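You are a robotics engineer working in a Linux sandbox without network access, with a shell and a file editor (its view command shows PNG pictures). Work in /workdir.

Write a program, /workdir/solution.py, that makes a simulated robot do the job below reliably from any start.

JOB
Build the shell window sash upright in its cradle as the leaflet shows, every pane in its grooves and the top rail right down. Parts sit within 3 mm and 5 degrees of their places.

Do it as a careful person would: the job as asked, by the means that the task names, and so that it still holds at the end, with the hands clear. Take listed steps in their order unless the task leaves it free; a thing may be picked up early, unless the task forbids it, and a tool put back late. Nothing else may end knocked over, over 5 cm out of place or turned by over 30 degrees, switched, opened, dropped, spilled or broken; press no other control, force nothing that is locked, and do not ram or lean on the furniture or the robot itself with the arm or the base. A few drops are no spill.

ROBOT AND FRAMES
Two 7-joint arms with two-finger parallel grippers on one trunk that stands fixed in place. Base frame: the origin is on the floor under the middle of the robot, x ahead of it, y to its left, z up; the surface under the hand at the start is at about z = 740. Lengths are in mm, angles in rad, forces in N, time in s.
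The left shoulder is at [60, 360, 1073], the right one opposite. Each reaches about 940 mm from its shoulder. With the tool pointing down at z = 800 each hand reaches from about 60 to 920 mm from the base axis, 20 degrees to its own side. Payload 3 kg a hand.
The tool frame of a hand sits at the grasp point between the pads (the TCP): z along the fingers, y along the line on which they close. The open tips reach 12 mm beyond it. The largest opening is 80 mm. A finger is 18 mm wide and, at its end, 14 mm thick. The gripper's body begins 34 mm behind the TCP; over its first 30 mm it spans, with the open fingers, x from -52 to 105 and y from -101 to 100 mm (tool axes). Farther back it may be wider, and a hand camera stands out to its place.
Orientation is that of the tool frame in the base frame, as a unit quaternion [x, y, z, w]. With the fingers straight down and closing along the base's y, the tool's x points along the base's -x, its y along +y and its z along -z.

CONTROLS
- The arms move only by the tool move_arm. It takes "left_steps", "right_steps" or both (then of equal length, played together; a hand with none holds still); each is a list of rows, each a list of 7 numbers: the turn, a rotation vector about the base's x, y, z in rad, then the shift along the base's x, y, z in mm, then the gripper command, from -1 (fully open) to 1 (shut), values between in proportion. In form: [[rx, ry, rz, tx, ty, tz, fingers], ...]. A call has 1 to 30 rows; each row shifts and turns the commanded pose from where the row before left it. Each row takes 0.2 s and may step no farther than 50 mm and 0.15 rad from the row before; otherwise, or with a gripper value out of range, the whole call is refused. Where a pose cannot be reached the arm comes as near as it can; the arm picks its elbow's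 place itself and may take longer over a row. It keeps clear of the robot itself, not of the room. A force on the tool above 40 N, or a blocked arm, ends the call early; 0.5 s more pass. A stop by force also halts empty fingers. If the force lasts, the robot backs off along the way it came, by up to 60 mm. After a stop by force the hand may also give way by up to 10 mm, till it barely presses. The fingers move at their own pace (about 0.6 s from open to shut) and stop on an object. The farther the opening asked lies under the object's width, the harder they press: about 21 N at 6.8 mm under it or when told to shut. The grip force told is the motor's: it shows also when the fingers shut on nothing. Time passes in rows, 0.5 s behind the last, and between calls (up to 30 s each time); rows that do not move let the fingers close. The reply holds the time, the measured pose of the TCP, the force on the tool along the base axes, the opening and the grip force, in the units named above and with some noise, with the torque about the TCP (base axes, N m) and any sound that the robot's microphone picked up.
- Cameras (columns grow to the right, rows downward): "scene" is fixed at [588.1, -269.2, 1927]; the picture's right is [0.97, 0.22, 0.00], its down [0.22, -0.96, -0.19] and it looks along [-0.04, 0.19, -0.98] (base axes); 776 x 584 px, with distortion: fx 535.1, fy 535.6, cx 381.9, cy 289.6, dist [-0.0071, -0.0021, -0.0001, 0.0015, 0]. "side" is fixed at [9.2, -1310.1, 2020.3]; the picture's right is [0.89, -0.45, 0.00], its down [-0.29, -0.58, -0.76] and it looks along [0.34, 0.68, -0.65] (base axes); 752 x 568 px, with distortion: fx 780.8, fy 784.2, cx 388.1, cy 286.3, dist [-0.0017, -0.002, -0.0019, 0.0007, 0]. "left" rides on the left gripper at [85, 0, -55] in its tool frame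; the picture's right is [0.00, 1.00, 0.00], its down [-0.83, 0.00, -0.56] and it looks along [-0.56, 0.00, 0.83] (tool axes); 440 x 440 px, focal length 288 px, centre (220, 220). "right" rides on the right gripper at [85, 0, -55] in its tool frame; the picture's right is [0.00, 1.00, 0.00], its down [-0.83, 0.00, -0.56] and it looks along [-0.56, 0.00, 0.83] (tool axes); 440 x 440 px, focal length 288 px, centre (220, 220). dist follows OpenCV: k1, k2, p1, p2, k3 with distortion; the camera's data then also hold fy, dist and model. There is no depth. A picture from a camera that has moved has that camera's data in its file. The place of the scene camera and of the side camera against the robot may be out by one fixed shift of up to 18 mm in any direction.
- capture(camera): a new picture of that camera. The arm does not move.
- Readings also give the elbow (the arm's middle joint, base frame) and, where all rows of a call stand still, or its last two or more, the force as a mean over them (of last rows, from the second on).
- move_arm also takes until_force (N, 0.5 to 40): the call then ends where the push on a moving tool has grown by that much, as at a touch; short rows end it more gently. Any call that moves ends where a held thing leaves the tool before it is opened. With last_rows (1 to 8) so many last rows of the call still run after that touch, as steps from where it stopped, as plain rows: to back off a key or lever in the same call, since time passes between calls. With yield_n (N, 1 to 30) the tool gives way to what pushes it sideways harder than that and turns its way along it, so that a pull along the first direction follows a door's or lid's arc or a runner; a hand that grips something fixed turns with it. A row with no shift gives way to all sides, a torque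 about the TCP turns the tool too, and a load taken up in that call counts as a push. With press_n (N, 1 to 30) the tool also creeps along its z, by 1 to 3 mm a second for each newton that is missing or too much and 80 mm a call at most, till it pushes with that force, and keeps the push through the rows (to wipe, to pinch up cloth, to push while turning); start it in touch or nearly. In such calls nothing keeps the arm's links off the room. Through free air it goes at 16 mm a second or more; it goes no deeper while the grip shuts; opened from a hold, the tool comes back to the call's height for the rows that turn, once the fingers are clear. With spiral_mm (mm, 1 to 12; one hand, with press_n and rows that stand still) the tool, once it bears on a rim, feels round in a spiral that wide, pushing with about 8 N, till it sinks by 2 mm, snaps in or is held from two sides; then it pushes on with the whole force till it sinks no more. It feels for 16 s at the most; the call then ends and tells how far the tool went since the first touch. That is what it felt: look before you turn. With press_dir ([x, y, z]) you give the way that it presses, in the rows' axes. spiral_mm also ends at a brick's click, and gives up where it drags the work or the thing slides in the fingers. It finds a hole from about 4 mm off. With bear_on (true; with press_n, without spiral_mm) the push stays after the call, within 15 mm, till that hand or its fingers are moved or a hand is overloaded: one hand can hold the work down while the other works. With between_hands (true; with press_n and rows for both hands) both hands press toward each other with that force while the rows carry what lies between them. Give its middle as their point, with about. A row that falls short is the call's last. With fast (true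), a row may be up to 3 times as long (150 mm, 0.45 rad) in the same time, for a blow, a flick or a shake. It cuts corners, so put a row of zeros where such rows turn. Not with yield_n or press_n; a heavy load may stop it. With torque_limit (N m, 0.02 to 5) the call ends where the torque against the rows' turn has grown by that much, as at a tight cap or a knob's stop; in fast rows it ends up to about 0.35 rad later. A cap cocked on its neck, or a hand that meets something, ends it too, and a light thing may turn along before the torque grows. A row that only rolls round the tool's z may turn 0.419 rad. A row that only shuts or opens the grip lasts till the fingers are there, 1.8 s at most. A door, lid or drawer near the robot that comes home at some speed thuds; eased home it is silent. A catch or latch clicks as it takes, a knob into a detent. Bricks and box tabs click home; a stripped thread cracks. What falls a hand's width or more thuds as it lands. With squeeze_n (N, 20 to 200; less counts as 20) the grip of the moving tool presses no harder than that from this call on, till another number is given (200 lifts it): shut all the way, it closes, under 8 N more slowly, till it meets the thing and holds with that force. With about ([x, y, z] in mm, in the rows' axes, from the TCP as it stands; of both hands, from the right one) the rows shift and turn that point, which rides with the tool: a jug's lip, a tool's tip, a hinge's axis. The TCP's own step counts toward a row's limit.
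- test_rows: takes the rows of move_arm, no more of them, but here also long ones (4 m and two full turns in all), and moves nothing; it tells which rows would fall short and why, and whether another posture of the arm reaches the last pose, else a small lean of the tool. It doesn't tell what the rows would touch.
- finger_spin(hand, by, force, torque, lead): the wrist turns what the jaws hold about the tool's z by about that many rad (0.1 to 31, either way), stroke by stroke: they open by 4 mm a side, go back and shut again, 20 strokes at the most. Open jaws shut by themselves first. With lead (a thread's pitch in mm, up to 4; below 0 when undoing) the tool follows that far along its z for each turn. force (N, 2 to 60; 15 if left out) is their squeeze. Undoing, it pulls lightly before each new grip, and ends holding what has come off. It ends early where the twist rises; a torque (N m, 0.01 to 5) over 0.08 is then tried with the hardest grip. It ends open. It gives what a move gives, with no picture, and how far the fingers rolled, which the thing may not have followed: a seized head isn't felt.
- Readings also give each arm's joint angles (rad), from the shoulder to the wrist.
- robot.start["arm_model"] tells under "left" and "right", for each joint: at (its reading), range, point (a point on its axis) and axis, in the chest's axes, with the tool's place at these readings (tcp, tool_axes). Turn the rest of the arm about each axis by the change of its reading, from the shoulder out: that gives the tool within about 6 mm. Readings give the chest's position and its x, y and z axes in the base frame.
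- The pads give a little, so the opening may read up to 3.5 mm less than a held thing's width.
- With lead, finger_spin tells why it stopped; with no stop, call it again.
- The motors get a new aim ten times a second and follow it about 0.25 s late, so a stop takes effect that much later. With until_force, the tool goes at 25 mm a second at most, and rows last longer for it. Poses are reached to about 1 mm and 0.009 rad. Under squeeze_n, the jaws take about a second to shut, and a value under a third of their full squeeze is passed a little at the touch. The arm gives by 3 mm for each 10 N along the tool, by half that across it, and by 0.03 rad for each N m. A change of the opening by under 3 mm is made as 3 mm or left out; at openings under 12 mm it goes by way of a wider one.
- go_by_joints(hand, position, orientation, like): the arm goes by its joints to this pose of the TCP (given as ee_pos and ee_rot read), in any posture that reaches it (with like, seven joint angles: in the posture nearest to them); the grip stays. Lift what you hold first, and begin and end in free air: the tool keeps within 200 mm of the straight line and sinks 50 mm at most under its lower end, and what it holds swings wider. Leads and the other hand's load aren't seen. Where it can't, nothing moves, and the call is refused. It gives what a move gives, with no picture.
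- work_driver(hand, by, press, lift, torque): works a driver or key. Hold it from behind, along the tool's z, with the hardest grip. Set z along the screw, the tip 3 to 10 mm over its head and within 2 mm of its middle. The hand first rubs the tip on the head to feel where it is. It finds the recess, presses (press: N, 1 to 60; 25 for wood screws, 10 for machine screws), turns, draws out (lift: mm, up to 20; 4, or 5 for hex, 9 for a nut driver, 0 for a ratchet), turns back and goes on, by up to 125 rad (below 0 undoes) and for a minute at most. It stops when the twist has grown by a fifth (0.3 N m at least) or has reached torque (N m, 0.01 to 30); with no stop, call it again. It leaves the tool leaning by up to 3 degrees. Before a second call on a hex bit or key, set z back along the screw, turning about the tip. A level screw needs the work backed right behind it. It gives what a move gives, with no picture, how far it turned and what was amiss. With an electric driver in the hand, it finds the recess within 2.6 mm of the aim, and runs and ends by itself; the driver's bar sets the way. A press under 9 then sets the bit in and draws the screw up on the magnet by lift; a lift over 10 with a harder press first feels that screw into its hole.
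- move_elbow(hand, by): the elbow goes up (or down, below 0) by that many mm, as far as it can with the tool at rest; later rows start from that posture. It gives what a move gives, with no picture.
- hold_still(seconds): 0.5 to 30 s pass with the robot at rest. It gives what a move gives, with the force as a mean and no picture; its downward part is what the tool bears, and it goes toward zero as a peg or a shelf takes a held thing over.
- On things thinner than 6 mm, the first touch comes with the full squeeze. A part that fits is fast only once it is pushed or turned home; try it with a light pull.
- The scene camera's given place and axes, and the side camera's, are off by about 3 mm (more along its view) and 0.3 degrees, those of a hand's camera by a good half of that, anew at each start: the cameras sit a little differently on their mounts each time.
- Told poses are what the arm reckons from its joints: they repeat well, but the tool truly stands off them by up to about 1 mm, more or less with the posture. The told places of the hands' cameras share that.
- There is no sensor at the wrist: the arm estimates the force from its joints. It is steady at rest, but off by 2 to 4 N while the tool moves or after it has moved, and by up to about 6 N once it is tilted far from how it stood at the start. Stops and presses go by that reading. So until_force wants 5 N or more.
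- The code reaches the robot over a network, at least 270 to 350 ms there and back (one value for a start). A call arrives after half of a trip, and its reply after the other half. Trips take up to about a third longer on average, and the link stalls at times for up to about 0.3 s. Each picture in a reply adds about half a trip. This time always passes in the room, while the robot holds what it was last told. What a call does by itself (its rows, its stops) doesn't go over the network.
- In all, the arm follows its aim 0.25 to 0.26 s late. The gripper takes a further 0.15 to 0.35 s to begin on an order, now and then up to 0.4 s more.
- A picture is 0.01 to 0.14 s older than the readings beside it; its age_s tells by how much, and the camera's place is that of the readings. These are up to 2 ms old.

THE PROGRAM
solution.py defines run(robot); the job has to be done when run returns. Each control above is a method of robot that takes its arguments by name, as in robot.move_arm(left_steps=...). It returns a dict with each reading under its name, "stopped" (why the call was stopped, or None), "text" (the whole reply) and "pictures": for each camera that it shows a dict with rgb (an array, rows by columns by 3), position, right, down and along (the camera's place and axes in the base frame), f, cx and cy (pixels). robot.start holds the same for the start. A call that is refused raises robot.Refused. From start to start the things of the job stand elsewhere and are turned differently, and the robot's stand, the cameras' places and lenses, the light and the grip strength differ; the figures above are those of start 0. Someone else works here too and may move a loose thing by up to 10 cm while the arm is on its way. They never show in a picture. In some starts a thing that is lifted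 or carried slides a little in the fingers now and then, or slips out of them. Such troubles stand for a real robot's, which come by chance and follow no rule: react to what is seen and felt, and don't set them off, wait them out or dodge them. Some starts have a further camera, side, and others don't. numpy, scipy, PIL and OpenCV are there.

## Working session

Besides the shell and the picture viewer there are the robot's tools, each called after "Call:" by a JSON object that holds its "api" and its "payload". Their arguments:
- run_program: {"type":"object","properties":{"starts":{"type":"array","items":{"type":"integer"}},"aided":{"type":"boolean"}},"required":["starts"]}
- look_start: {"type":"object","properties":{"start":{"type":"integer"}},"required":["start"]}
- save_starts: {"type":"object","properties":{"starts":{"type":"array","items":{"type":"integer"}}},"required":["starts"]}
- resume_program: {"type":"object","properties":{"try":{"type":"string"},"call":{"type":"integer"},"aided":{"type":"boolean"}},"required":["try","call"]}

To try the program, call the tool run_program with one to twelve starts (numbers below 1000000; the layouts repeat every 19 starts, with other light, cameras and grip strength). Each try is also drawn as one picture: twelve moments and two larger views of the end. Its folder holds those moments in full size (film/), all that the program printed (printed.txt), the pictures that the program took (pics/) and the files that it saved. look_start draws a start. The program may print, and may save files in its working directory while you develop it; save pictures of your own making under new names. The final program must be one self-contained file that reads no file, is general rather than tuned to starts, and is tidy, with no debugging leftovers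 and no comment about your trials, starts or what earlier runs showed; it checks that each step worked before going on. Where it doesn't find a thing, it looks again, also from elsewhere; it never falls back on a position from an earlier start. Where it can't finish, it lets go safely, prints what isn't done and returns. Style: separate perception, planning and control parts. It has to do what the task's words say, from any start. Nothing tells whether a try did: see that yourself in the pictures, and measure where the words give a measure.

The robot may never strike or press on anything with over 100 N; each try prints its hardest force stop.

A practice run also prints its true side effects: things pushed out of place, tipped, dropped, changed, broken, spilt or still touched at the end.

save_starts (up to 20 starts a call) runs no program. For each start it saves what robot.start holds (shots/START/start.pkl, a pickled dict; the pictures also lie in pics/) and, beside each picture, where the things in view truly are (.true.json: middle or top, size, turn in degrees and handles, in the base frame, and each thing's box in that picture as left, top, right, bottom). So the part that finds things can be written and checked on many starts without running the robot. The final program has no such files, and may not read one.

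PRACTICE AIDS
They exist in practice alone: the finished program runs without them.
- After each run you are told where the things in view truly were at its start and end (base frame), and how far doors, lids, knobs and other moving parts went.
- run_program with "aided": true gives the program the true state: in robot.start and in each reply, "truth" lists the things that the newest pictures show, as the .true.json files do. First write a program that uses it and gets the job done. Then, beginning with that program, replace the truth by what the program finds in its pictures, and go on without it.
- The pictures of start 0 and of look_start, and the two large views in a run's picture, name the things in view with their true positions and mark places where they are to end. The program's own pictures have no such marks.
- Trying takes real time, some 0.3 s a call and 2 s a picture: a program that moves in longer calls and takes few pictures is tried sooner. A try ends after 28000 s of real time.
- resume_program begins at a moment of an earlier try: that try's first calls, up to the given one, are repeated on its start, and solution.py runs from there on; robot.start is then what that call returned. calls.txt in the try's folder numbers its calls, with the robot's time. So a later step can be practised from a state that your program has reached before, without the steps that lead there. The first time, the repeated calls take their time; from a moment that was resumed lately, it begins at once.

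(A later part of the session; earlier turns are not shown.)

```bash
cd /workdir; cat src/22_track.py src/30_arm.py
```

```text
# =============================================================================
# Perception: a closer look at things whose place is about known
# =============================================================================

def fit_held(part, guess, tool, views, screens):
    """Fits a part in a hand, which can only have slid and turned between the flat pads."""
    across = np.abs(guess[:3, :3].T @ tool[:3, 1]) > 0.7

    def fit(pose, slide, some):
        sigma = np.r_[np.where(across, 1.0, slide), np.where(across, 0.8 * slide, 0.4)]
        return (fit_shape if part.kind == "pane" else fit_along)(part.shape, pose, sigma, some, screens)

    fits = [fit(guess, 2.0, views), fit(fit(guess, 7.0, views[:1]).pose, 1.5, views)]
    return max(fits, key=lambda one: one.merit)


def align_view(view, sash, pose, screens):
    """Sets a view's camera right against the sash.  Tells whether that worked."""
    fit = fit_shape(sash, pose, (1.5, 1.5, 1.5, 0.15, 0.15, 0.2), [view], screens)
    if fit.good(0.5, 80):
        view.move(pose @ inverse(fit.pose))
    return fit.good(0.5, 80)


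def colours(view, points):
    return view.sample(view.smooth, view.project(points)[None])[0]


def likeness(part, pose, view, screens, wood):
    """How much of a pane's or a bar's face, were it at the pose, has its colour.  wood: the sash's colour."""
    if part.kind == "pane":
        points = corners(np.linspace(-20, 20, 9), (0,), np.linspace(-23, 23, 16))
    else:
        front = np.sign(apply(inverse(pose), view.eye)[1])
        section = [(10, z) for z in np.linspace(-6, 6, 7)] + [(7, 7), (4, 7)]
        points = [(x, front * y, z) for x in np.linspace(-25, 25, 14) for y, z in section]
    points = apply(pose, points)
    points = points[view.sees(points, screens)]
    if len(points) < 30:
        return 0.0
    if part.kind == "bar":
        return np.mean(warmth(colours(view, points)) > warmth(wood) - 0.35)
    above, below = (paleness(colours(view, points + (0, 0, by))) for by in (2.5, -2.5))
    return np.mean((np.minimum(above, below) > paleness(wood) + 0.45) & (np.abs(above - below) < 0.2))


def height_by_colour(part, most, view, screens, wood):
    """About how far a pane or a bar stands above its place; None if it is not seen on the way there."""
    heights = np.arange(0, most, 2.0)
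    shares = np.array([likeness(part, raised(part.pose, by), view, screens, wood) for by in heights])
    if shares.max() < 0.75:
        return None
    first = np.argmax(shares >= 0.75)
    return heights[first + (0 if part.kind == "pane" else shares[first:first + 4].argmax())]


def height_by_edges(part, heights, view, screens):
    """How far the highest end of a wooden part stands above its place; None if it is at none of the heights."""
    up, across = np.abs(part.pose[2, :3]) > 0.7, np.arange(3) == 1
    sigma = np.r_[np.where(up, 5.0 if up[0] else 2.5, 0.6), np.where(across, 1.0, 0.2)]
    best = None
    for by in heights:
        fit = fit_shape(part.shape, raised(part.pose, by), sigma, [view], screens)
        best = fit if best is None or fit.merit > best.merit else best
        if best.good(0.75, 12):
            break
    if not best.good(0.55, 12):
        return None
    return (apply(best.pose, part.shape.corners) - apply(part.pose, part.shape.corners))[:, 2].max()


def height_above(part, most, view, things):
    """How far a built part stands above its place; None if it is not seen on the way there."""
    screens = screens_of(things, part)
    if part.kind not in ("pane", "bar"):
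        return height_by_edges(part, np.arange(0, most, 8.0), view, screens)
    frame = np.vstack([apply(thing.pose, thing.shape.skin) for thing in things
                       if thing.kind in ("stile", "mullion") and thing.top > TABLE + 100])
    frame = frame[view.sees(frame, screens)]
    height = height_by_colour(part, most, view, screens, np.median(colours(view, frame), axis=0)) if len(frame) else None
    if height is None or part.kind == "pane":
        return height
    closer = height_by_edges(part, [height], view, screens)
    return height if closer is None or abs(closer - height) > 5 else closer


# =============================================================================
# Planning: the arms and the room they have
# =============================================================================

SIDES = ("left", "right")
OUTWARD = {"left": 1, "right": -1}


def other_side(side):
    return "left" if side == "right" else "right"


def tool_pose(position, yaw=0.0, tilt=0.0):
    """The tool pointing down, then tilted so that its camera rises, then turned about the vertical."""
    return shift(*position) @ turn(z=yaw) @ turn(y=tilt) @ DOWN


def yaw_of(tool):
    return np.arctan2(-tool[0, 1], tool[1, 1])


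class Arm:
    """The kinematics of one arm."""

    MARGIN = 0.1
    BALLS = np.array([70.0] * 4 + [66.0] * 2 + [64.0] * 3 + [50.0] * 2 + [57.0] * 3)

    def __init__(self, start, side):
        model = start["arm_model"][side]
        chest = np.array(start["chest position"])
        self.at = np.array(model["at"])
        self.low, self.high = np.array(model["range"]).T
        self.low[3] = 0.5
        self.axes = np.array(model["axis"]) / norm(model["axis"], axis=1, keepdims=True)
        self.points = np.array(model["point"]) + chest
        self.home = shift(*(chest + model["tcp"]))
        self.home[:3, :3] = Rotation.from_matrix(np.array(model["tool_axes"]).T).as_matrix()
        self.twists = np.zeros((7, 4, 4))
        self.twists[:, :3, :3] = np.cross(np.eye(3), self.axes[:, None])
        self.twists[:, :3, 3] = np.cross(self.points, self.axes)
        self.squares = self.twists @ self.twists
        self.outward = OUTWARD[side]
        self.rest = tool_pose((300, 560 * self.outward, 1080))
        self.hub = 480.0, 100.0 * self.outward

    def forward(self, joints):
        """The tool's pose, and each joint's axis and place."""
        angles = (joints - self.at)[:, None, None]
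        frames = np.eye(4) + np.sin(angles) * self.twists + (1 - np.cos(angles)) * self.squares
        for k in range(1, 7):
            frames[k] = frames[k - 1] @ frames[k]
        axes = np.einsum("kij,kj->ki", frames[:, :3, :3], self.axes)
        points = np.einsum("kij,kj->ki", frames[:, :3, :3], self.points) + frames[:, :3, 3]
        return frames[6] @ self.home, axes, points

    def settle(self, joints, target, free, rounds):
        """Turns the free joints as little as may be till the tool is at the target; None if it can't."""
        joints = joints.copy()
        for _ in range(rounds):
            tool, axes, points = self.forward(joints)
            error = np.r_[(target[:3, 3] - tool[:3, 3]) / 1000, rotvec(target[:3, :3] @ tool[:3, :3].T)]
            if norm(error) < 1e-3:
                return joints
            arms = (tool[:3, 3] - points) / 1000
            slopes = np.hstack([axes[:, [1, 2, 0]] * arms[:, [2, 0, 1]] - axes[:, [2, 0, 1]] * arms[:, [1, 2, 0]], axes])[free]
            step = slopes @ np.linalg.solve(slopes.T @ slopes + 1e-5 * np.eye(6), error)
            joints[free] += step * min(1.0, 0.5 / np.abs(step).max())
        return None

    def slack(self, joints):
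        """How far the joints are from their nearest stop."""
        return -1.0 if joints is None else np.min(np.minimum(joints - self.low, self.high - joints) - self.MARGIN)

    def posture(self, target):
        """The joints, elbow up, that put the tool at the target; None if it is out of reach."""
        reach = target[:3, 3] - 207 * target[:3, 2] - self.points[0]
        if norm(reach) > 810:
            return None
        bearing = np.arctan2(reach[1], reach[0])
        guess = np.array([bearing * self.axes[0, 2], 0.2, 0.0, 2.0, 0.0, 0.9, wrap(bearing - yaw_of(target))])
        joints = self.settle(guess, target, [0, 1, 3, 4, 5, 6], 16)
        if joints is not None:
            middle = (self.low[6] + self.high[6]) / 2
            joints[6] = middle + wrap(joints[6] - middle)
        return joints if self.slack(joints) > 0 and joints[5] > -0.1 else None

    def track(self, joints, poses):
        """The joints that the arm takes along the poses; None if it would run into a stop."""
        least, track = min(self.slack(joints) - 0.02, 0.0), []
        for pose in poses:
            previous, joints = joints, self.settle(joints, pose, slice(None), 5)
            if self.slack(joints) < least or np.abs(joints - previous).max() > 0.45:
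                return None
            track.append(joints)
        return track

    def passage(self, joints, start, *stops):
        """The joints after going to the first stop, were little in the way, and straight on to the others; None if it can't."""
        up, near = moved_to(start, z=max(start[2, 3], stops[0][2, 3] + 40)), raised(stops[0], 15)
        middles = [up, near], [up, *self.at_hub(up, raised(near, 25)), near]
        for middle, long_way in itertools.product(middles, (False, True)):
            legs = chain([start, *middle, *stops])
            track = self.track(joints, [pose for a, b in legs for pose in line(a, b, long_way=long_way)])
            if track:
                return track[-1]
        return None

    def at_hub(self, *poses):
        """The poses moved to where the arm turns its tool most freely."""
        return [moved_to(pose, *self.hub) for pose in poses]

    def balls(self, joints):
        """The middles of the balls that hold the arm from its shoulder to its wrist."""
        _, axes, points = self.forward(joints)
        forearm = [(-365, 0), (-295, 0), (-220, 0), (-150, 50), (-75, 80), (0, 88), (0, 40), (0, -10)]
        return np.vstack([np.linspace(points[0], points[2], 4), points[3] + np.outer((-55, 55), axes[3]),
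                          points[4] - self.outward * np.array(forearm) @ axes[4:6]])


class Room:
    """What a hand has to keep clear of: things, the table, the wall and the other arm."""

    FAR = 40.0

    def __init__(self, things, wall, other_hand=None, other_balls=None):
        self.clouds = [apply(thing.pose, thing.shape.skin) for thing in things]
        if other_hand is not None:
            self.clouds.append(apply(other_hand, hand_shape(80).skin))
        self.lows = np.array([cloud.min(0) for cloud in self.clouds])
        self.highs = np.array([cloud.max(0) for cloud in self.clouds])
        self.wall, self.other_balls = wall, other_balls

    def tall(self):
        points = np.vstack(self.clouds)
        return cKDTree(np.vstack([points[points[:, 2] > TABLE + 40], (0, 0, 0)]))

    def gap(self, shape, pose, table=True):
        """The room left round a shape.  The table counts as a little lower than it is."""
        outline = apply(pose, shape.corners)
        low, high = outline.min(0), outline.max(0)
        gap = min(self.FAR, self.wall - high[0], low[2] - TABLE + 5 if table else self.FAR)
        near = np.flatnonzero(((self.lows < high + gap) & (self.highs > low - gap)).all(1))
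        back = inverse(pose)
        if len(near):
            points = np.vstack([self.clouds[k] for k in near])
            points = points[((points > low - gap) & (points < high + gap)).all(1)]
            gap = shape.distance(apply(back, points)).min(initial=gap)
        if self.other_balls is not None:
            gap = min(gap, (shape.distance(apply(back, self.other_balls)) - Arm.BALLS).min())
        return gap

    def arm_gap(self, balls):
        gaps = np.minimum(self.tall.query(balls, distance_upper_bound=130)[0], balls[:, 2] - TABLE - 40)
        gaps = np.minimum(gaps, self.wall - balls[:, 0])
        if self.other_balls is not None:
            gaps = np.minimum(gaps, (norm(balls[:, None] - self.other_balls, axis=2) - Arm.BALLS).min(1))
        return (gaps - Arm.BALLS).min()


def line(start, end, step=40.0, swing=0.13, long_way=False):
    """Poses from the start (left out) to the end; the turn about the vertical may go the long way round."""
    yaw = wrap(yaw_of(end) - yaw_of(start))
    yaw -= 2 * np.pi * np.sign(yaw) * (long_way and abs(yaw) > 0.3)
    lean = rotvec(inverse(start) @ turn(z=-yaw) @ end)
    count = int(max(norm(end[:3, 3] - start[:3, 3]) / step, (abs(yaw) + norm(lean)) / swing)) + 1
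    poses = []
    for share in np.arange(1, count + 1) / count:
        poses.append(turn(z=share * yaw) @ start @ turn(*(share * lean)))
        poses[-1][:3, 3] = start[:3, 3] + share * (end[:3, 3] - start[:3, 3])
    return poses


def routes(arm, start, end, lane):
    """Chains of poses from the start to the end: over the top, along the lane in front of the sash, by the hub,
    and last by way of any point in the air."""
    chains = []
    for rise in (0, 40, 90, 150, 220, 300):
        height = max(start[2, 3], end[2, 3]) + rise
        up, down = moved_to(start, z=height), moved_to(end, z=height)
        near = raised(end, 10)
        chains += [[up, down], [up, moved_to(up, x=lane), moved_to(down, x=lane), down],
                   [up, moved_to(down, x=lane), down], [up, moved_to(up, x=lane), down],
                   [up, moved_to(down, x=lane), moved_to(near, x=lane), near],
                   [up, moved_to(up, x=lane), moved_to(down, x=lane), moved_to(near, x=lane), near],
                   [raised(start, rise), raised(end, rise)], [up, *arm.at_hub(up, down), down],
                   [up, *arm.at_hub(up, down), near], [up, *arm.at_hub(up, raised(end, rise)), near], [up, near]]
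    chains.sort(key=lambda middle: sum(norm((b - a)[:3, 3]) + 20 for a, b in chain([start, *middle, end])))
    for point in np.random.default_rng(0).uniform((330, -150, 980), (650, 450, 1250), (15, 3)) * (1, arm.outward, 1):
        chains += [[raised(start, rise), moved_to(like, *point), raised(end, rise)] for like in (start, end) for rise in (0, 60)]
    return [[start, *middle, end] for middle in chains]


def find_route(arm, joints, start, stops, room, bodies, lane):
    """Poses that take the tool to the first stop, with the arm and the bodies, (shape, pose in the tool), clear
    of the room, and in a posture in which the arm can go straight on to the other stops."""
    def gap(pose):
        return min(room.gap(shape, pose @ place) for shape, place in bodies)

    end, onward = stops[0], [pose for a, b in chain(stops) for pose in line(a, b)]
    tight, arm_gap = [min(gap(pose) - 1.5, 4.0) for pose in (start, end)], room.arm_gap(arm.balls(joints))
    if tight[1] < -1.5:
        return None
    for wide, long_way in itertools.product((18.0, 9.0), (False, True)):
        for points in routes(arm, start, end, lane):
            poses, needs = [], []
            for a, b in chain(points):
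                if norm(a - b) > 0.01:
                    leg = line(a, b, long_way=long_way)
                    straight = norm((a - b)[:3, :3]) < 0.01
                    leaving = straight and norm((b - start)[:2, 3]) < 1
                    arriving = straight and norm((a - end)[1:3, 3]) < 11 or straight and norm((a - end)[:2, 3]) < 1
                    poses += leg + leg[-1:]
                    needs += [tight[0] if leaving else tight[1] if arriving else wide] * (len(leg) + 1)
            if all(gap(pose) >= need for pose, need in zip(poses, needs)):
                track = arm.track(joints, poses + onward)
                if track is not None and all(room.arm_gap(arm.balls(posture)) > min(wide / 2, arm_gap - 2 + 3 * max(0, k - 5))
                                             for k, posture in enumerate(track)):
                    return poses
    return None
```

```bash
cd /workdir; cat src/31_plan.py
```

```text
# =============================================================================
# Planning: the job, and ways to take a part and to put it somewhere
# =============================================================================

LOOK_RISE = 75.0
FLIPS = [np.diag([x, y, x * y, 1.0]) for x in SIGNS for y in SIGNS]


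class Place:
    """A part's place in the cradle's frame, the level at which it enters, and how far it may slide down unheld."""

    def __init__(self, name, kind, pose, mouth, slide):
        self.name, self.kind, self.pose, self.slide = name, kind, pose, slide
        outline = apply(pose, SHAPES[kind].corners)
        self.entry = mouth - outline[:, 2].min()
        self.rise = self.entry + 14.0 + 0.05 * np.ptp(outline[:, 0])
        self.play = 5.0 if kind == "pane" else 1.8
        self.flips = [flip for flip in FLIPS if kind != "stile" or flip[2, 2] > 0]

    def path(self, lift, attempt):
        """The part's poses on its way in, in the cradle's frame; each attempt aims a little differently."""
        along, across = ((0, 0), (0, 0), (1.2, 0), (-1.2, 0), (0, 1.5), (0, -1.5), (2.4, 0), (-2.4, 0))[attempt % 8]
        stations = [(0, self.rise - 4, 0), (0, lift or -1.5, 0)]
        if self.kind == "bar":
            # A bar has no lead-in: one end dips past its shoulder and nudges that upright, then the other follows.
            side, level = SIGNS[attempt % 2], SHOULDER + SHAPES["bar"].high[2]
            stations = [(-side, self.rise - 4, 5 * side), (-side, level, 5 * side), (side, level, 5 * side),
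                        (side, level - 5, 2 * side), (0, level - 9, 0), (0, lift, 0)]
        centre = self.pose[:3, 3] + (along, across, 0)
        return [moved_to(turn(y=deg(dip)) @ self.pose, *(centre + (x, 0, z))) for x, z, dip in stations]


def leaflet_steps():
    cheeks, rail_top = 35.0, 43.0
    middle = rail_top + SHOULDER
    tips = middle + UPRIGHT_HALF
    openings = list(enumerate((114.0, 38.0, -38.0, -114.0), 1))

    def standing(x):
        """An upright's pose, with a groove toward the middle."""
        return shift(x, 0, middle) @ turn(y=-np.pi / 2 if x > 0 else np.pi / 2)

    return [
        [Place("bottom rail", "rail", shift(z=rail_top - RAIL_HALF[2]), cheeks, 4.0)],
        [Place(f"stile {k}", "stile", standing(x), rail_top, 12.0) for k, x in ((1, 157.0), (2, -157.0))],
        [Place(f"mullion {k}", "mullion", standing(x), rail_top, 14.0) for k, x in ((1, 76.0), (2, 0.0), (3, -76.0))],
        [Place(f"lower pane {k}", "pane", shift(x, 0, middle - 36.7), tips, 80.0) for k, x in openings],
        [Place(f"short bar {k}", "bar", shift(x, 0, middle), tips, 62.0) for k, x in openings],
        [Place(f"upper pane {k}", "pane", shift(x, 0, middle + 36.7), tips, 24.0) for k, x in openings],
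        [Place("top rail", "rail", shift(z=middle + SHOULDER + RAIL_HALF[2]), tips, 12.0)],
    ]


class World:
    """The fixtures, the loose parts, and the parts built in by their places."""

    def __init__(self, fixtures, loose=(), built=()):
        self.fixtures, self.loose, self.built = fixtures, list(loose), dict(built)
        self.cradle, self.rack = fixtures["cradle"], fixtures["rack"]
        self.wall = fixtures["leaflet"].centre[0] + 205
        self.lane = self.cradle.centre[0] - 150

    def things(self, but=()):
        return [thing for thing in [*self.fixtures.values(), *self.loose, *self.built.values()] if thing not in but]

    def goal(self, place):
        return self.cradle.pose @ place.pose

    def on_bench(self, part):
        """Whether a part lies well within the part of the table that is this job's."""
        low = apply(part.pose, part.shape.corners).min(0) - self.cradle.centre
        return low[0] > -280 and low[1] > -560

    @property
    def panes(self):
        return [part for part in self.loose if part.kind == "pane"]

    @property
    def slots(self):
        """The places in the rack that hold a pane."""
        return [inverse(self.rack.pose) @ pane.pose for pane in self.panes]

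    def move_rack(self, pose):
        step = spot_of(pose) @ inverse(self.rack.pose)
        for thing in [self.rack] + self.panes:
            thing.pose = step @ thing.pose

    def later(self, places, loose):
        """The world once these places are filled as well, with these parts still loose."""
        return World(self.fixtures, loose, {**self.built, **{place: Thing(place.kind, self.goal(place)) for place in places}})

    def changed(self, part, *others):
        """The world without this loose part, and with the others."""
        return World(self.fixtures, [thing for thing in self.loose if thing is not part] + list(others), self.built)

    def room(self, but=()):
        return Room(self.things(but), self.wall)


def grips(part, aside):
    """(cost, tool pose) of the grips on a part: those for building it in, or any for setting it aside."""
    floor = part.floor
    top = apply(inverse(floor) @ part.pose, part.shape.corners)[:, 2].max()
    tilts = [(abs(tilt) / 5, tilt) for tilt in (0, 10, -10, 20, -20, 30, -30, 40, -40)]
    if part.kind == "pane":
        options = [(cost, 0, top - 6, tilt, 0) for cost, tilt in tilts[:7]]
    elif part.kind == "rail":
        options = [(cost + abs(x) / 8 + extra, x, top - depth, tilt, 0) for cost, tilt in tilts[:7]
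                   for x in (0, 20, -20, 38, -38) for extra, depth in ((0, 11), (4, -3))]
    elif part.kind == "bar":
        options = [(cost + 4 * across, 0, 0, tilt, across) for cost, tilt in tilts for across in (0, 1)] if aside else [(0, 0, 0, 0, 0)]
    elif aside:
        options = [(cost + abs(x) / 20, x, top - 10, tilt, 0) for cost, tilt in tilts for x in (0, 30, -30, 55, -55)]
    else:
        options = [(abs(tilt - 45) / 3 + abs(x - 59) / 4, x, 0, tilt, 0) for tilt in (33, 39, 45, 48) for x in (55, 59, 63)]
    for (cost, x, height, tilt, across), end in itertools.product(options, (0, np.pi)):
        tool = turn(z=end + across * np.pi / 2) @ tool_pose((x, 0, 0), 0, deg(tilt))
        lowest = apply(tool, hand_shape(40).corners)[:, 2].min()
        yield cost, floor @ raised(tool, max(height, 2.2 - lowest))


def touches(point):
    """(cost, tool pose) of the ways to set the shut fingertips down on a point."""
    tilts = [0] + [sign * tilt for tilt in (15, 25, 35, 45, 62) for sign in SIGNS]
    for tilt, roll, yaw in itertools.product(tilts, (0, 12, -12, 22, -22), range(0, 360, 15)):
        tool = tool_pose((0, 0, 0), deg(yaw), deg(tilt)) @ turn(x=deg(roll))
        tips = apply(tool, fingers_shape(0).corners)
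        lowest = tips[tips[:, 2] < tips[:, 2].min() + 0.5].mean(0)
        yield (abs(tilt) + 1.5 * abs(roll)) / 10, shift(*(point - lowest)) @ tool


class Way:
    """How a hand takes a part, and where it lets go of it."""

    def __init__(self, part, side, take):
        self.part, self.side, self.take = part, side, take
        self.in_hand = inverse(take) @ part.pose
        self.width = np.ptp(apply(self.in_hand, part.shape.corners)[:, 1])
        self.opening = self.place = self.goal = self.hover = self.put = None
        self.cost = self.lift = 0.0
        self.drags = False


class Planner:
    """Chooses hands, grips and free spots."""

    def __init__(self, arms):
        self.arms = arms
        self.failed = []

    def doubt(self, way):
        """The cost of a way for being like those that went wrong."""
        misses = [difference(way.take, other.take) for other in self.failed if other.side == way.side]
        return 5.0 * sum(norm(miss[:3]) < 15 and norm(miss[3:]) < 0.15 for miss in misses)

    def strain(self, side, poses, room):
        """The cost of bringing an arm to these poses: infinite where it can't get there."""
        arm, cost = self.arms[side], 0.0
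        for pose in poses:
            joints = arm.posture(pose)
            if joints is None or room.arm_gap(arm.balls(joints)) < 12:
                return np.inf
            cost = max(cost, 12 * (0.3 - arm.slack(joints)) + max(0.0, 1.2 - joints[3]))
        return cost

    @staticmethod
    def crowding(gap):
        return np.inf if gap < 3 else 1.5 * max(0.0, 7 - gap)

    def taking(self, way, room):
        """The cost of taking the part this way; sets the opening."""
        cost = self.strain(way.side, [way.take, raised(way.take, LOOK_RISE)], room)
        if cost == np.inf:
            return cost
        options = []
        for extra, spare in ((0, 26), (2, 14)):
            opening = round(min(way.width + spare, 80))
            gap = min(room.gap(hand_shape(opening), raised(way.take, by)) for by in (0, 15, 35, 55, LOOK_RISE))
            options.append((extra + self.crowding(gap), opening))
        extra, way.opening = min(options)
        return cost + extra

    @staticmethod
    def least_lift(way, tool, slide, room):
        """How far above this tool pose the hand has to let go, to stay clear; None if that is more than the slide."""
        hand = hand_shape(round(min(way.width + 12, 80)))
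        return next((by for by in np.arange(max(0.0, slide - 34), slide + 1, 2) if room.gap(hand, raised(tool, by)) >= 3), None)

    def putting(self, way, goals, rise, slide, room):
        """The cost of bringing the part to the best of the goals; sets where the hand lets go."""
        best, hand = np.inf, hand_shape(round(min(way.width + 12, 80)))
        for goal in goals:
            tool = goal @ inverse(way.in_hand)
            if tool[2, 2] > -0.5 or self.arms[way.side].posture(raised(tool, rise)) is None:
                continue
            lift = self.least_lift(way, tool, slide, room)
            if lift is None:
                continue
            put = raised(tool, lift)
            cost = self.strain(way.side, [put, raised(tool, rise), raised(put, 70)], room) + lift / 4
            cost += self.crowding(min(room.gap(hand, raised(put, by)) for by in (8 if lift else 0, 15, 30, 50)))
            cost += 0.5 * abs(wrap(yaw_of(put) - yaw_of(way.take)))
            if cost < best:
                best, way.goal, way.hover, way.put, way.lift = cost, goal, raised(tool, rise), put, lift
        return best

    def laying(self, way, pose, room):
        """The cost of laying the part down at the pose, either way round.  A bar that was on its side can't be
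        turned all the way; it is set on its edge, and sinks flat."""
        if way.part.kind == "bar" and way.part.on_its_side:
            goals = [way.part.shape.laid(spot_of(pose), sign * deg(28)) @ flip for sign in SIGNS for flip in FLIPS]
            return self.putting(way, goals, 45.0, 8.0, room)
        return self.putting(way, [pose, spot_of(pose) @ HALF_TURN @ inverse(spot_of(pose)) @ pose], 45.0, 0.0, room)

    def passable(self, way):
        """Whether the joints let the arm go from its rest to the part, and on with it."""
        arm = self.arms[way.side]
        joints = arm.passage(arm.posture(arm.rest), arm.rest, raised(way.take, LOOK_RISE), way.take)
        return joints is not None and (way.put is None or arm.passage(joints, way.take, way.hover, way.put) is not None)

    def best_way(self, world, parts, aside, putting):
        """The cheapest way to take one of the parts and put it as putting(way, room) says; None if there is none."""
        room, best = world.room(), None
        rooms = {part: world.room([part]) for part in parts}
        options = sorted(((cost, part, take) for part in parts for cost, take in grips(part, aside)), key=lambda one: one[0])
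        for (cost, part, take), side in itertools.product(options, SIDES):
            if best and cost >= best.cost - best.lift / 4 - 1.5:
                break
            way = Way(part, side, take)
            way.cost = cost + self.doubt(way) + self.taking(way, room)
            if way.cost < (best.cost if best else np.inf):
                way.cost += putting(way, rooms[part])
                best = way if way.cost < (best.cost if best else np.inf) and self.passable(way) else best
        return best

    def into(self, world, parts, place):
        """A way to build one of the parts in at the place."""
        goals = [world.goal(place) @ flip for flip in place.flips]
        way = self.best_way(world, parts, False, lambda one, room: self.putting(one, goals, place.rise, place.slide - 2, room))
        if way:
            way.place = place
        return way

    def off_table(self, world, part):
        """A way to take the part at all."""
        return self.best_way(world, [part], True, lambda way, room: 0.0)

    @staticmethod
    def free_spots(world, part):
        """Poses on the bare table, in front of the sash and to its right, at which the part could lie."""
        x, y = world.cradle.centre[:2]
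        wish = {"rail": (x - 175, y), "bar": (x - 140, y)}.get(part.kind, (min(x - 70, 530), y - 350))
        resting = part.shape.laid(np.eye(4), 0 if part.kind == "bar" else roll_of(part.flat))
        room, spots = world.room([part]), []
        for dx, dy, angle in itertools.product(range(-245, 150, 35), range(-490, 300, 35), (90, 0, 45, 135)):
            pose = shift(x + dx, y + dy, TABLE) @ turn(z=deg(angle)) @ resting
            if world.on_bench(Thing(part.kind, pose)):
                spots.append((norm(pose[:2, 3] - wish) + 25 * (angle != 90) + 60 * ((dx + dy) % 2), len(spots), pose))
        return (pose for _, _, pose in sorted(spots) if room.gap(part.shape, pose, table=False) > 32)

    def aside(self, world, part, suits):
        """A way to lay the part on a free spot that suits(part as it would lie there)."""
        if self.off_table(world, part) is None:
            return None
        for pose in itertools.islice(self.free_spots(world, part), 240):
            if suits(Thing(part.kind, pose)):
                way = self.best_way(world, [part], True, lambda one, room: self.laying(one, pose, room))
                if way:
                    return way
        return None

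    def drag(self, world, part):
        """A way to slide the part, under the shut fingertips, to where it can be taken."""
        room, hand, half = world.room([part]), hand_shape(0), part.shape.high[0]
        offsets = (0, -0.3 * half, 0.3 * half, -0.6 * half, 0.6 * half) if half > 50 else (0, -14, 14)
        options = [(cost + 3 * abs(x) / half, tool) for x in offsets
                   for cost, tool in touches(2 * part.centre - apply(part.floor, (-x, 0, 0)))]
        starts = (
            (side, tool) for (_, tool), side in itertools.product(sorted(options, key=lambda one: one[0]), SIDES)
            if all(room.gap(hand, raised(tool, by)) >= 6 for by in (0, 30, LOOK_RISE))
            and self.strain(side, [raised(tool, -4), raised(tool, LOOK_RISE)], room) < 3.5)
        starts = list(itertools.islice(starts, 12))
        least = min(room.gap(part.shape, part.pose, table=False) - 1, 6.0)
        for length, angle in itertools.product((40, 70, 100, 135), deg([180, 200, 160, 225, 135, 250, 110, 270, 90])):
            steps = [shift(by * np.cos(angle), by * np.sin(angle)) for by in np.linspace(0, length, length // 12 + 1)[1:]]
            moved = Thing(part.kind, steps[-1] @ part.pose)
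            if starts and world.on_bench(moved) and all(room.gap(part.shape, s @ part.pose, table=False) > least for s in steps):
                after = self.off_table(world.changed(part, moved), moved)
                for side, tool in starts if after and after.cost < 9 else ():
                    poses = [step @ tool for step in steps] + [raised(steps[-1] @ tool, LOOK_RISE)]
                    if all(room.gap(hand, pose) >= 5 for pose in poses) and self.strain(side, poses, room) < 4:
                        way = Way(part, side, tool)
                        way.drags, way.opening, way.goal, way.hover, way.put = True, 30, moved.pose, poses[-1], poses[-2]
                        if self.passable(way) and not self.doubt(way):
                            return way
        return None

    def handy(self, world, part, place):
        """A way to lay the part where it can be taken easily for the place."""
        def suits(moved):
            way = self.into(world.changed(part, moved), [moved], place)
            return way is not None and self.taking(way, world.changed(part, moved).room()) < 2.5
        return self.aside(world, part, suits)

    def freeing(self, world, part):
        """A move toward getting at a part that can't be taken: it is dragged out, or a neighbour makes way."""
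        way = self.drag(world, part)
        others = [other for other in world.loose if other is not part and other.kind != "pane"]
        for other in sorted(others, key=lambda one: norm(one.centre - part.centre))[:4]:
            if way is None and (self.off_table(world.changed(other), part) or self.drag(world.changed(other), part)):
                way = self.aside(world, other, lambda moved: norm(moved.centre - part.centre) > 220)
        return way

    def next_way(self, world, places):
        """The next move of a step: a part into a place, else a part to a handy spot, else one that frees a part."""
        parts = sorted((part for part in world.loose if part.kind == places[0].kind), key=lambda part: part.centre[0])
        ways = itertools.chain(
            (self.into(world, parts, place) for place in places),
            (self.handy(world, part, places[0]) for part in parts if part.kind != "pane"),
            (self.freeing(world, part) for part in parts if part.kind != "pane" and not self.off_table(world, part)))
        return next(filter(None, ways), None)

    def clearing(self, world, steps):
        """A move, if one is needed, that gets a part away from where the sash would shut it in."""
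        for index, places in reversed(list(enumerate(steps))):
            kinds = {step[0].kind for step in steps[index:]}
            standing = [place for step in steps[:index] for place in step] + places[:-1]
            for part in world.loose:
                if part.kind == places[0].kind != "pane":
                    others = [thing for thing in world.loose if thing.kind in kinds - {part.kind}]
                    later = self.off_table(world.later(standing, others + [part]), part)
                    if later is None or later.cost > 9:
                        def suits(moved):
                            way = self.off_table(world.later(standing, others + [moved]), moved)
                            return way is not None and way.cost < 1.5
                        way = self.aside(world, part, suits)
                        if way is None and later is None and not self.off_table(world, part):
                            way = self.freeing(world, part)
                        if way:
                            return way
        return None

    def pressing(self, world, part, point, depth):
        """A side and a tool pose with which the shut fingertips can push a point of a built part down; None if there is none."""
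        room = world.room([part])
        for (_, tool), side in itertools.product(sorted(touches(point), key=lambda one: one[0]), SIDES[::1 if point[1] > 0 else -1]):
            poses = [raised(tool, by) for by in np.arange(-depth, 90, 10)]
            if all(room.gap(hand_shape(0), pose) >= 4 for pose in poses) and self.strain(side, poses[::3], room) < 2:
                return side, tool
        return None


def viewpoint(target, distance, yaw, slope):
    """The tool pose whose camera looks at the target, along the yaw and by the slope off the vertical."""
    camera = tool_pose((0, 0, 0), yaw, np.arctan2(0.5607, 0.828) - slope) @ CAMERA_IN_TOOL
    camera[:3, 3] = target - distance * camera[:3, 2]
    return camera @ inverse(CAMERA_IN_TOOL)
```

```bash
cd /workdir; cat src/40_hand.py src/41_eyes.py
```

```text
# =============================================================================
# Control: the hands
# =============================================================================

class Setback(Exception):
    """A move or a check did not work out."""


class Slip(Setback):
    """A part left the hand."""


class Hand:
    """Moves one hand, and knows what it holds."""

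    def __init__(self, robot, side, readings):
        self.robot, self.side, self.readings = robot, side, readings
        self.arm = Arm(robot.start, side)
        self.mount = camera_mount(robot.start["pictures"][side], self.width)
        self.aim, self.opening = self.pose, 80.0
        self.part = self.in_hand = None

    @property
    def pose(self):
        pose = shift(*self.readings[self.side + "_ee_pos"])
        pose[:3, :3] = Rotation.from_quat(self.readings[self.side + "_ee_rot"]).as_matrix()
        return pose

    @property
    def joints(self):
        return np.array(self.readings[self.side + "_joint angles"])

    @property
    def width(self):
        return self.readings[self.side + "_grip_width"]

    @property
    def parked(self):
        return norm((self.pose - self.arm.rest)[:3, 3]) < 10

    @property
    def drift(self):
        """How far the arm has strayed from its elbow-up posture."""
        joints = self.arm.posture(self.pose)
        return 0.0 if joints is None else np.abs(joints - self.joints).max()

    def bodies(self):
        """The hand and its load as (shape, pose in the tool frame)."""
        hand = [(hand_shape(round(max(self.width, self.opening))), np.eye(4))]
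        return hand + ([(self.part.shape, self.in_hand)] if self.part else [])

    def look(self):
        picture = self.robot.capture(camera=self.side)["pictures"][self.side]
        return View(picture, self.mount, self.width)

    def row_to(self, pose):
        """The row that brings the aim to the pose, in the figures that the robot takes."""
        spin, step = rotvec(pose @ inverse(self.aim)).round(4), (pose - self.aim)[:3, 3].round(1)
        self.aim = moved_to(turn(*spin) @ self.aim, *(self.aim[:3, 3] + step))
        return spin.tolist() + step.tolist() + [1 - self.opening / 40]

    def follow(self, poses, **options):
        """Runs through the poses.  Returns why it ended early, or None."""
        for first in range(0, len(poses), 30):
            rows = [self.row_to(pose) for pose in poses[first:first + 30]]
            try:
                reply = self.robot.move_arm(**{self.side + "_steps": rows}, **options)
            except self.robot.Refused as refusal:
                self.aim = self.pose
                raise Setback(f"a move was refused: {refusal}") from None
            self.readings.update(reply)
            trouble = reply["stopped"] or ("out of reach" if "out of reach" in reply["text"] else None)
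            trust = 1.0 if trouble else 0.0 if options else 0.25
            self.aim = self.aim @ twist(trust * difference(self.aim, self.pose))
            if self.part and self.width < (0.3 if self.part.kind == "pane" else 8.0):
                kind, self.part = self.part.kind, None
                raise Slip(f"the {kind} slipped out of the {self.side} hand")
            if trouble:
                return trouble
        return None

    def move(self, poses):
        trouble = self.follow(poses)
        if trouble:
            raise Setback(f"the {self.side} arm was stopped: {trouble}")

    def go(self, pose, step=20.0):
        self.move(line(self.aim, pose, step))

    def feel(self, poses, force):
        """Goes slowly through the poses, but stops at a touch.  Returns how far short of the last it is."""
        self.follow([pose for a, b in chain([self.aim] + poses) for pose in line(a, b, 5.0, 0.03)], until_force=force)
        return norm((self.pose - poses[-1])[:3, 3])

    def set_fingers(self, opening):
        self.opening = opening
        self.follow([self.aim])

    def straighten(self):
        """Brings the elbow back up."""
        pose = self.pose
        try:
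            self.readings.update(self.robot.go_by_joints(
                hand=self.side, position=pose[:3, 3].tolist(), like=self.arm.posture(pose).tolist(),
                orientation=Rotation.from_matrix(pose[:3, :3]).as_quat().tolist()))
        except self.robot.Refused:
            self.readings.update(self.robot.move_elbow(hand=self.side, by=300))
        self.aim = self.pose


class Hands:
    """Takes the two hands about, clear of the things and of each other."""

    def __init__(self, robot):
        readings = dict(robot.start)
        self.both = {side: Hand(robot, side, readings) for side in SIDES}
        self.world = None

    def __getitem__(self, side):
        return self.both[side]

    def __iter__(self):
        return iter(self.both.values())

    def other(self, hand):
        return self.both[other_side(hand.side)]

    def room(self, hand, things=True):
        other = self.other(hand)
        return Room(self.world.things() if self.world and things else [], self.world.wall if self.world else 1000.0,
                    other.pose, other.arm.balls(other.joints))

    def route(self, hand, *stops):
        lane = self.world.lane if self.world else 450.0
        return find_route(hand.arm, hand.joints, hand.aim, stops, self.room(hand), hand.bodies(), lane)

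    def travel(self, hand, *stops):
        """Goes to the first stop, fit to go on to the others.  The other hand makes way where it is near or
        no route is clear; failing that, this one starts from its rest."""
        room = self.room(hand, things=False)
        postures = [joints for joints in map(hand.arm.posture, stops) if joints is not None]
        gaps = [room.gap(hand_shape(80), pose, table=False) for pose in stops]
        if min(gaps + [room.arm_gap(hand.arm.balls(joints)) - 20 for joints in postures]) < 30:
            self.park(self.other(hand))
        poses = self.route(hand, *stops)
        for one in (self.other(hand), hand, self.other(hand)):
            if poses is None and self.park(one):
                poses = self.route(hand, *stops)
        if poses is None:
            raise Setback(f"no clear route for the {hand.side} hand")
        hand.move(poses)

    def park(self, hand):
        """Brings a hand to its rest, elbow up.  Tells whether there was a route."""
        poses = [] if hand.parked else self.route(hand, hand.arm.rest)
        if poses is None:
            return False
        hand.move(poses)
        if hand.drift > 0.25:
            hand.straighten()
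        return True

    def look(self, hand):
        view, other = hand.look(), self.other(hand)
        view.screens.append((hand_shape(round(other.width)), other.pose))
        return view

    def look_at(self, hand, target, stances):
        """A picture of the target from the first (distance, yaw, slope) that the hand can get to, or None."""
        room, tries = self.room(hand), 0
        hand.opening = 80.0
        for distance, yaw, slope in stances:
            pose = viewpoint(np.array(target, float), distance, deg(yaw), deg(slope))
            joints = hand.arm.posture(pose)
            if hand.arm.slack(joints) > 0.1 and room.gap(hand_shape(80), pose) > 30 and room.arm_gap(hand.arm.balls(joints)) > 30:
                poses, tries = self.route(hand, pose), tries + 1
                if poses:
                    hand.move(poses)
                    return self.look(hand)
                if tries == 3:
                    self.park(hand)
                if tries == 8:
                    break
        return None


# =============================================================================
# Control: looking
# =============================================================================

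STOCK = ["rail"] * 2 + ["stile"] * 2 + ["mullion"] * 3 + ["bar"] * 4
OVERVIEW = {"right": [(480, -60), (790, -60), (790, -460), (480, -460)], "left": [(480, 330), (790, 330)]}
FROM_ABOVE = [(450, 0, 10), (450, 0, 20), (450, 0, 30)]
ASLANT = [(distance, yaw, slope) for distance in (430, 500) for slope in (25, 35) for yaw in (40, -40, 20, -20)]
FROM_THE_FRONT = sorted(itertools.product((320, 350, 390, 440), (0, 8, 15, 22, 30, 42, 55), (70, 63, 77, 55)),
                        key=lambda stance: (stance[0] - 320) / 60 + stance[1] / 12 + abs(stance[2] - 70) / 14)


class Lookout:
    """Takes the pictures that keep the belief about the world true."""

    def __init__(self, hands):
        self.hands = hands

    @property
    def world(self):
        return self.hands.world

    def overview(self, stances):
        views = []
        for side, targets in OVERVIEW.items():
            hand = self.hands[side]
            self.hands.park(self.hands.other(hand))
            views += [self.hands.look_at(hand, (x, y, TABLE), stances) for x, y in targets]
        return [view for view in views if view]

    def survey(self):
        """Finds the fixtures and the parts."""
        views = []
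        for stances in (FROM_ABOVE, ASLANT):
            views += self.overview(stances)
            fixtures = find_fixtures(views)
            if len(fixtures) == 3:
                fixtures["margin"] = Thing("margin", fixtures["cradle"].pose)
                panes = [Thing("pane", fixtures["rack"].pose @ slot) for slot in RACK_SLOTS]
                self.hands.world = World(fixtures, panes)
                self.take_stock(views)
                if not self.missing():
                    return
        if self.world is None:
            raise Setback("the cradle, the rack or the leaflet was not found")

    def missing(self):
        """The kinds of the wooden parts whose whereabouts are unknown."""
        kinds = list(STOCK)
        for part in self.world.things() + [hand.part for hand in self.hands if hand.part]:
            if part.kind in kinds:
                kinds.remove(part.kind)
        return kinds

    def find_again(self, hand, part):
        """Looks at a loose part from the hand that is over it.  Tells whether it is there."""
        world, views = self.world, [self.hands.look(hand)]
        if part.kind == "pane":
            fit = fit_rack(world.rack.pose, world.slots, PANE_CLOSE_UP, views, (), 7)
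            if fit.clarity > CLEAR_RACK:
                world.move_rack(fit.pose)
            return fit.clarity > CLEAR_RACK
        fit = refit(part, views, screens_of(world.things(), part), 2.5)
        if fit.good(0.6):
            part.pose = fit.pose
        else:
            world.loose.remove(part)
        return fit.good(0.6)

    def check_rack(self, views):
        """Looks for the rack if the views show that it is not where it was."""
        world = self.world
        others = world.things([world.rack] + world.panes)
        fit = fit_rack(world.rack.pose, world.slots, SHAPES["pane"], views, screens_of(others), 0)
        if fit.count > 100 and fit.clarity < CLEAR_RACK + 0.1:
            fit = max(fit, find_rack(views, world.slots, others, heading(world.rack.pose)), key=lambda one: one.clarity)
        if fit.count > 100 and fit.clarity > CLEAR_RACK:
            world.move_rack(fit.pose)

    def take_stock(self, views):
        """Strikes off the wooden parts that are not where they were, and looks for all that are missing."""
        world = self.world
        if world.panes:
            self.check_rack(views)
        for part in [part for part in world.loose if part.kind != "pane"]:
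            fit = refit(part, views, screens_of(world.things(), part), 2.5)
            if fit.good(0.6, 30):
                part.pose = fit.pose
            elif fit.count >= 30:
                world.loose.remove(part)
        for level in (17, 32, 48):
            for part in find_wood(views, self.missing(), world.things(), level) if self.missing() else ():
                world.loose.append(part)
                if part.kind == "stile" and part.on_its_side:
                    self.find_groove(part)

    def find_groove(self, stile):
        """Looks at a flank of a stile that lies on its side, to tell which way its groove faces."""
        yaws = np.degrees(sorted(wrap(heading(stile.pose) + deg([90, -90, 60, -60, 120, -120])), key=abs))
        for hand in sorted(self.hands, key=lambda one: -OUTWARD[one.side] * stile.centre[1]):
            view = self.hands.look_at(hand, stile.centre, itertools.product((260, 340), yaws, (45, 35)))
            screens = screens_of(self.world.things(), stile)
            pose = refit(stile, [view], screens, 2.0).pose if view else stile.pose
            for flank, other in itertools.permutations((pose, pose @ turn(x=np.pi))):
                dip = groove_dip(stile.shape, flank, [view] if view else [], screens)
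                if dip is not None:
                    stile.pose = flank if dip < GROOVE_DIP else other
                    return
        self.world.loose.remove(stile)

    def search(self, point):
        """Looks round a point, and then everywhere, till no wooden part is missing."""
        hand = self.hands["left" if point[1] > 0 else "right"]
        self.hands.park(self.hands.other(hand))
        views = [self.hands.look_at(hand, (*point[:2], TABLE), [(400, 0, 10)] + FROM_ABOVE + ASLANT)]
        views = [view for view in views if view]
        self.take_stock(views)
        for stances in (FROM_ABOVE, ASLANT):
            if self.missing():
                views += self.overview(stances)
                self.take_stock(views)

    def align(self, view):
        """Sets a view right against what stands of the sash.  Tells whether that worked."""
        world = self.world
        members = [(part.shape, place.pose) for place, part in world.built.items() if part.kind != "pane"]
        screens = [part for part in world.built.values() if part.kind == "pane"] + [world.cradle] * bool(members)
        screens = screens_of(screens) + [(hand.part.shape, hand.pose @ hand.in_hand) for hand in self.hands if hand.part]
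        return align_view(view, Shape.joined(members or [(world.cradle.shape, np.eye(4))]), world.cradle.pose, screens)

    def watch(self, hand, place, skip=0):
        """A picture of a place from the front."""
        target = self.world.goal(place)[:3, 3] + (0, 0, 0.5 * place.rise - 30 * (place.kind in ("stile", "mullion")))
        stances = [(distance, -OUTWARD[hand.side] * yaw, slope) for distance, yaw, slope in FROM_THE_FRONT if yaw >= skip]
        view = self.hands.look_at(hand, target, stances)
        if view:
            self.align(view)
        return view

    def locate_held(self, hand, place, attempt):
        """Where the held part is against the sash, as a pose in the tool frame."""
        outside = self.watch(self.hands.other(hand), place, 22 * (attempt % 3 == 2))
        own = self.hands.look(hand)
        aligned = self.align(own)
        views = [outside] if outside else []
        if hand.part.kind != "pane" and (aligned or not views):
            views.append(own)
        if not views:
            return hand.in_hand
        fit = fit_held(hand.part, own.tool @ hand.in_hand, own.tool, views, screens_of(self.world.things()))
        if not fit.good(0.55, 20):
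            return None
        hand.in_hand = inverse(own.tool) @ fit.pose
        return inverse(hand.pose) @ fit.pose

    def height(self, hand, place):
        """How far a built part stands above its place; None if the hand's camera can't find it there."""
        heights = []
        for skip in (None, 22, 0):
            view = self.hands.look(hand) if skip is None else self.watch(hand, place, skip)
            if view and (skip is not None or self.align(view)):
                height = height_above(self.world.built[place], place.entry + 4, view, self.world.things())
                heights += [] if height is None else [height]
            if len(heights) == 2 or min(heights, default=np.inf) < place.play:
                break
        return min(heights, default=None)
```

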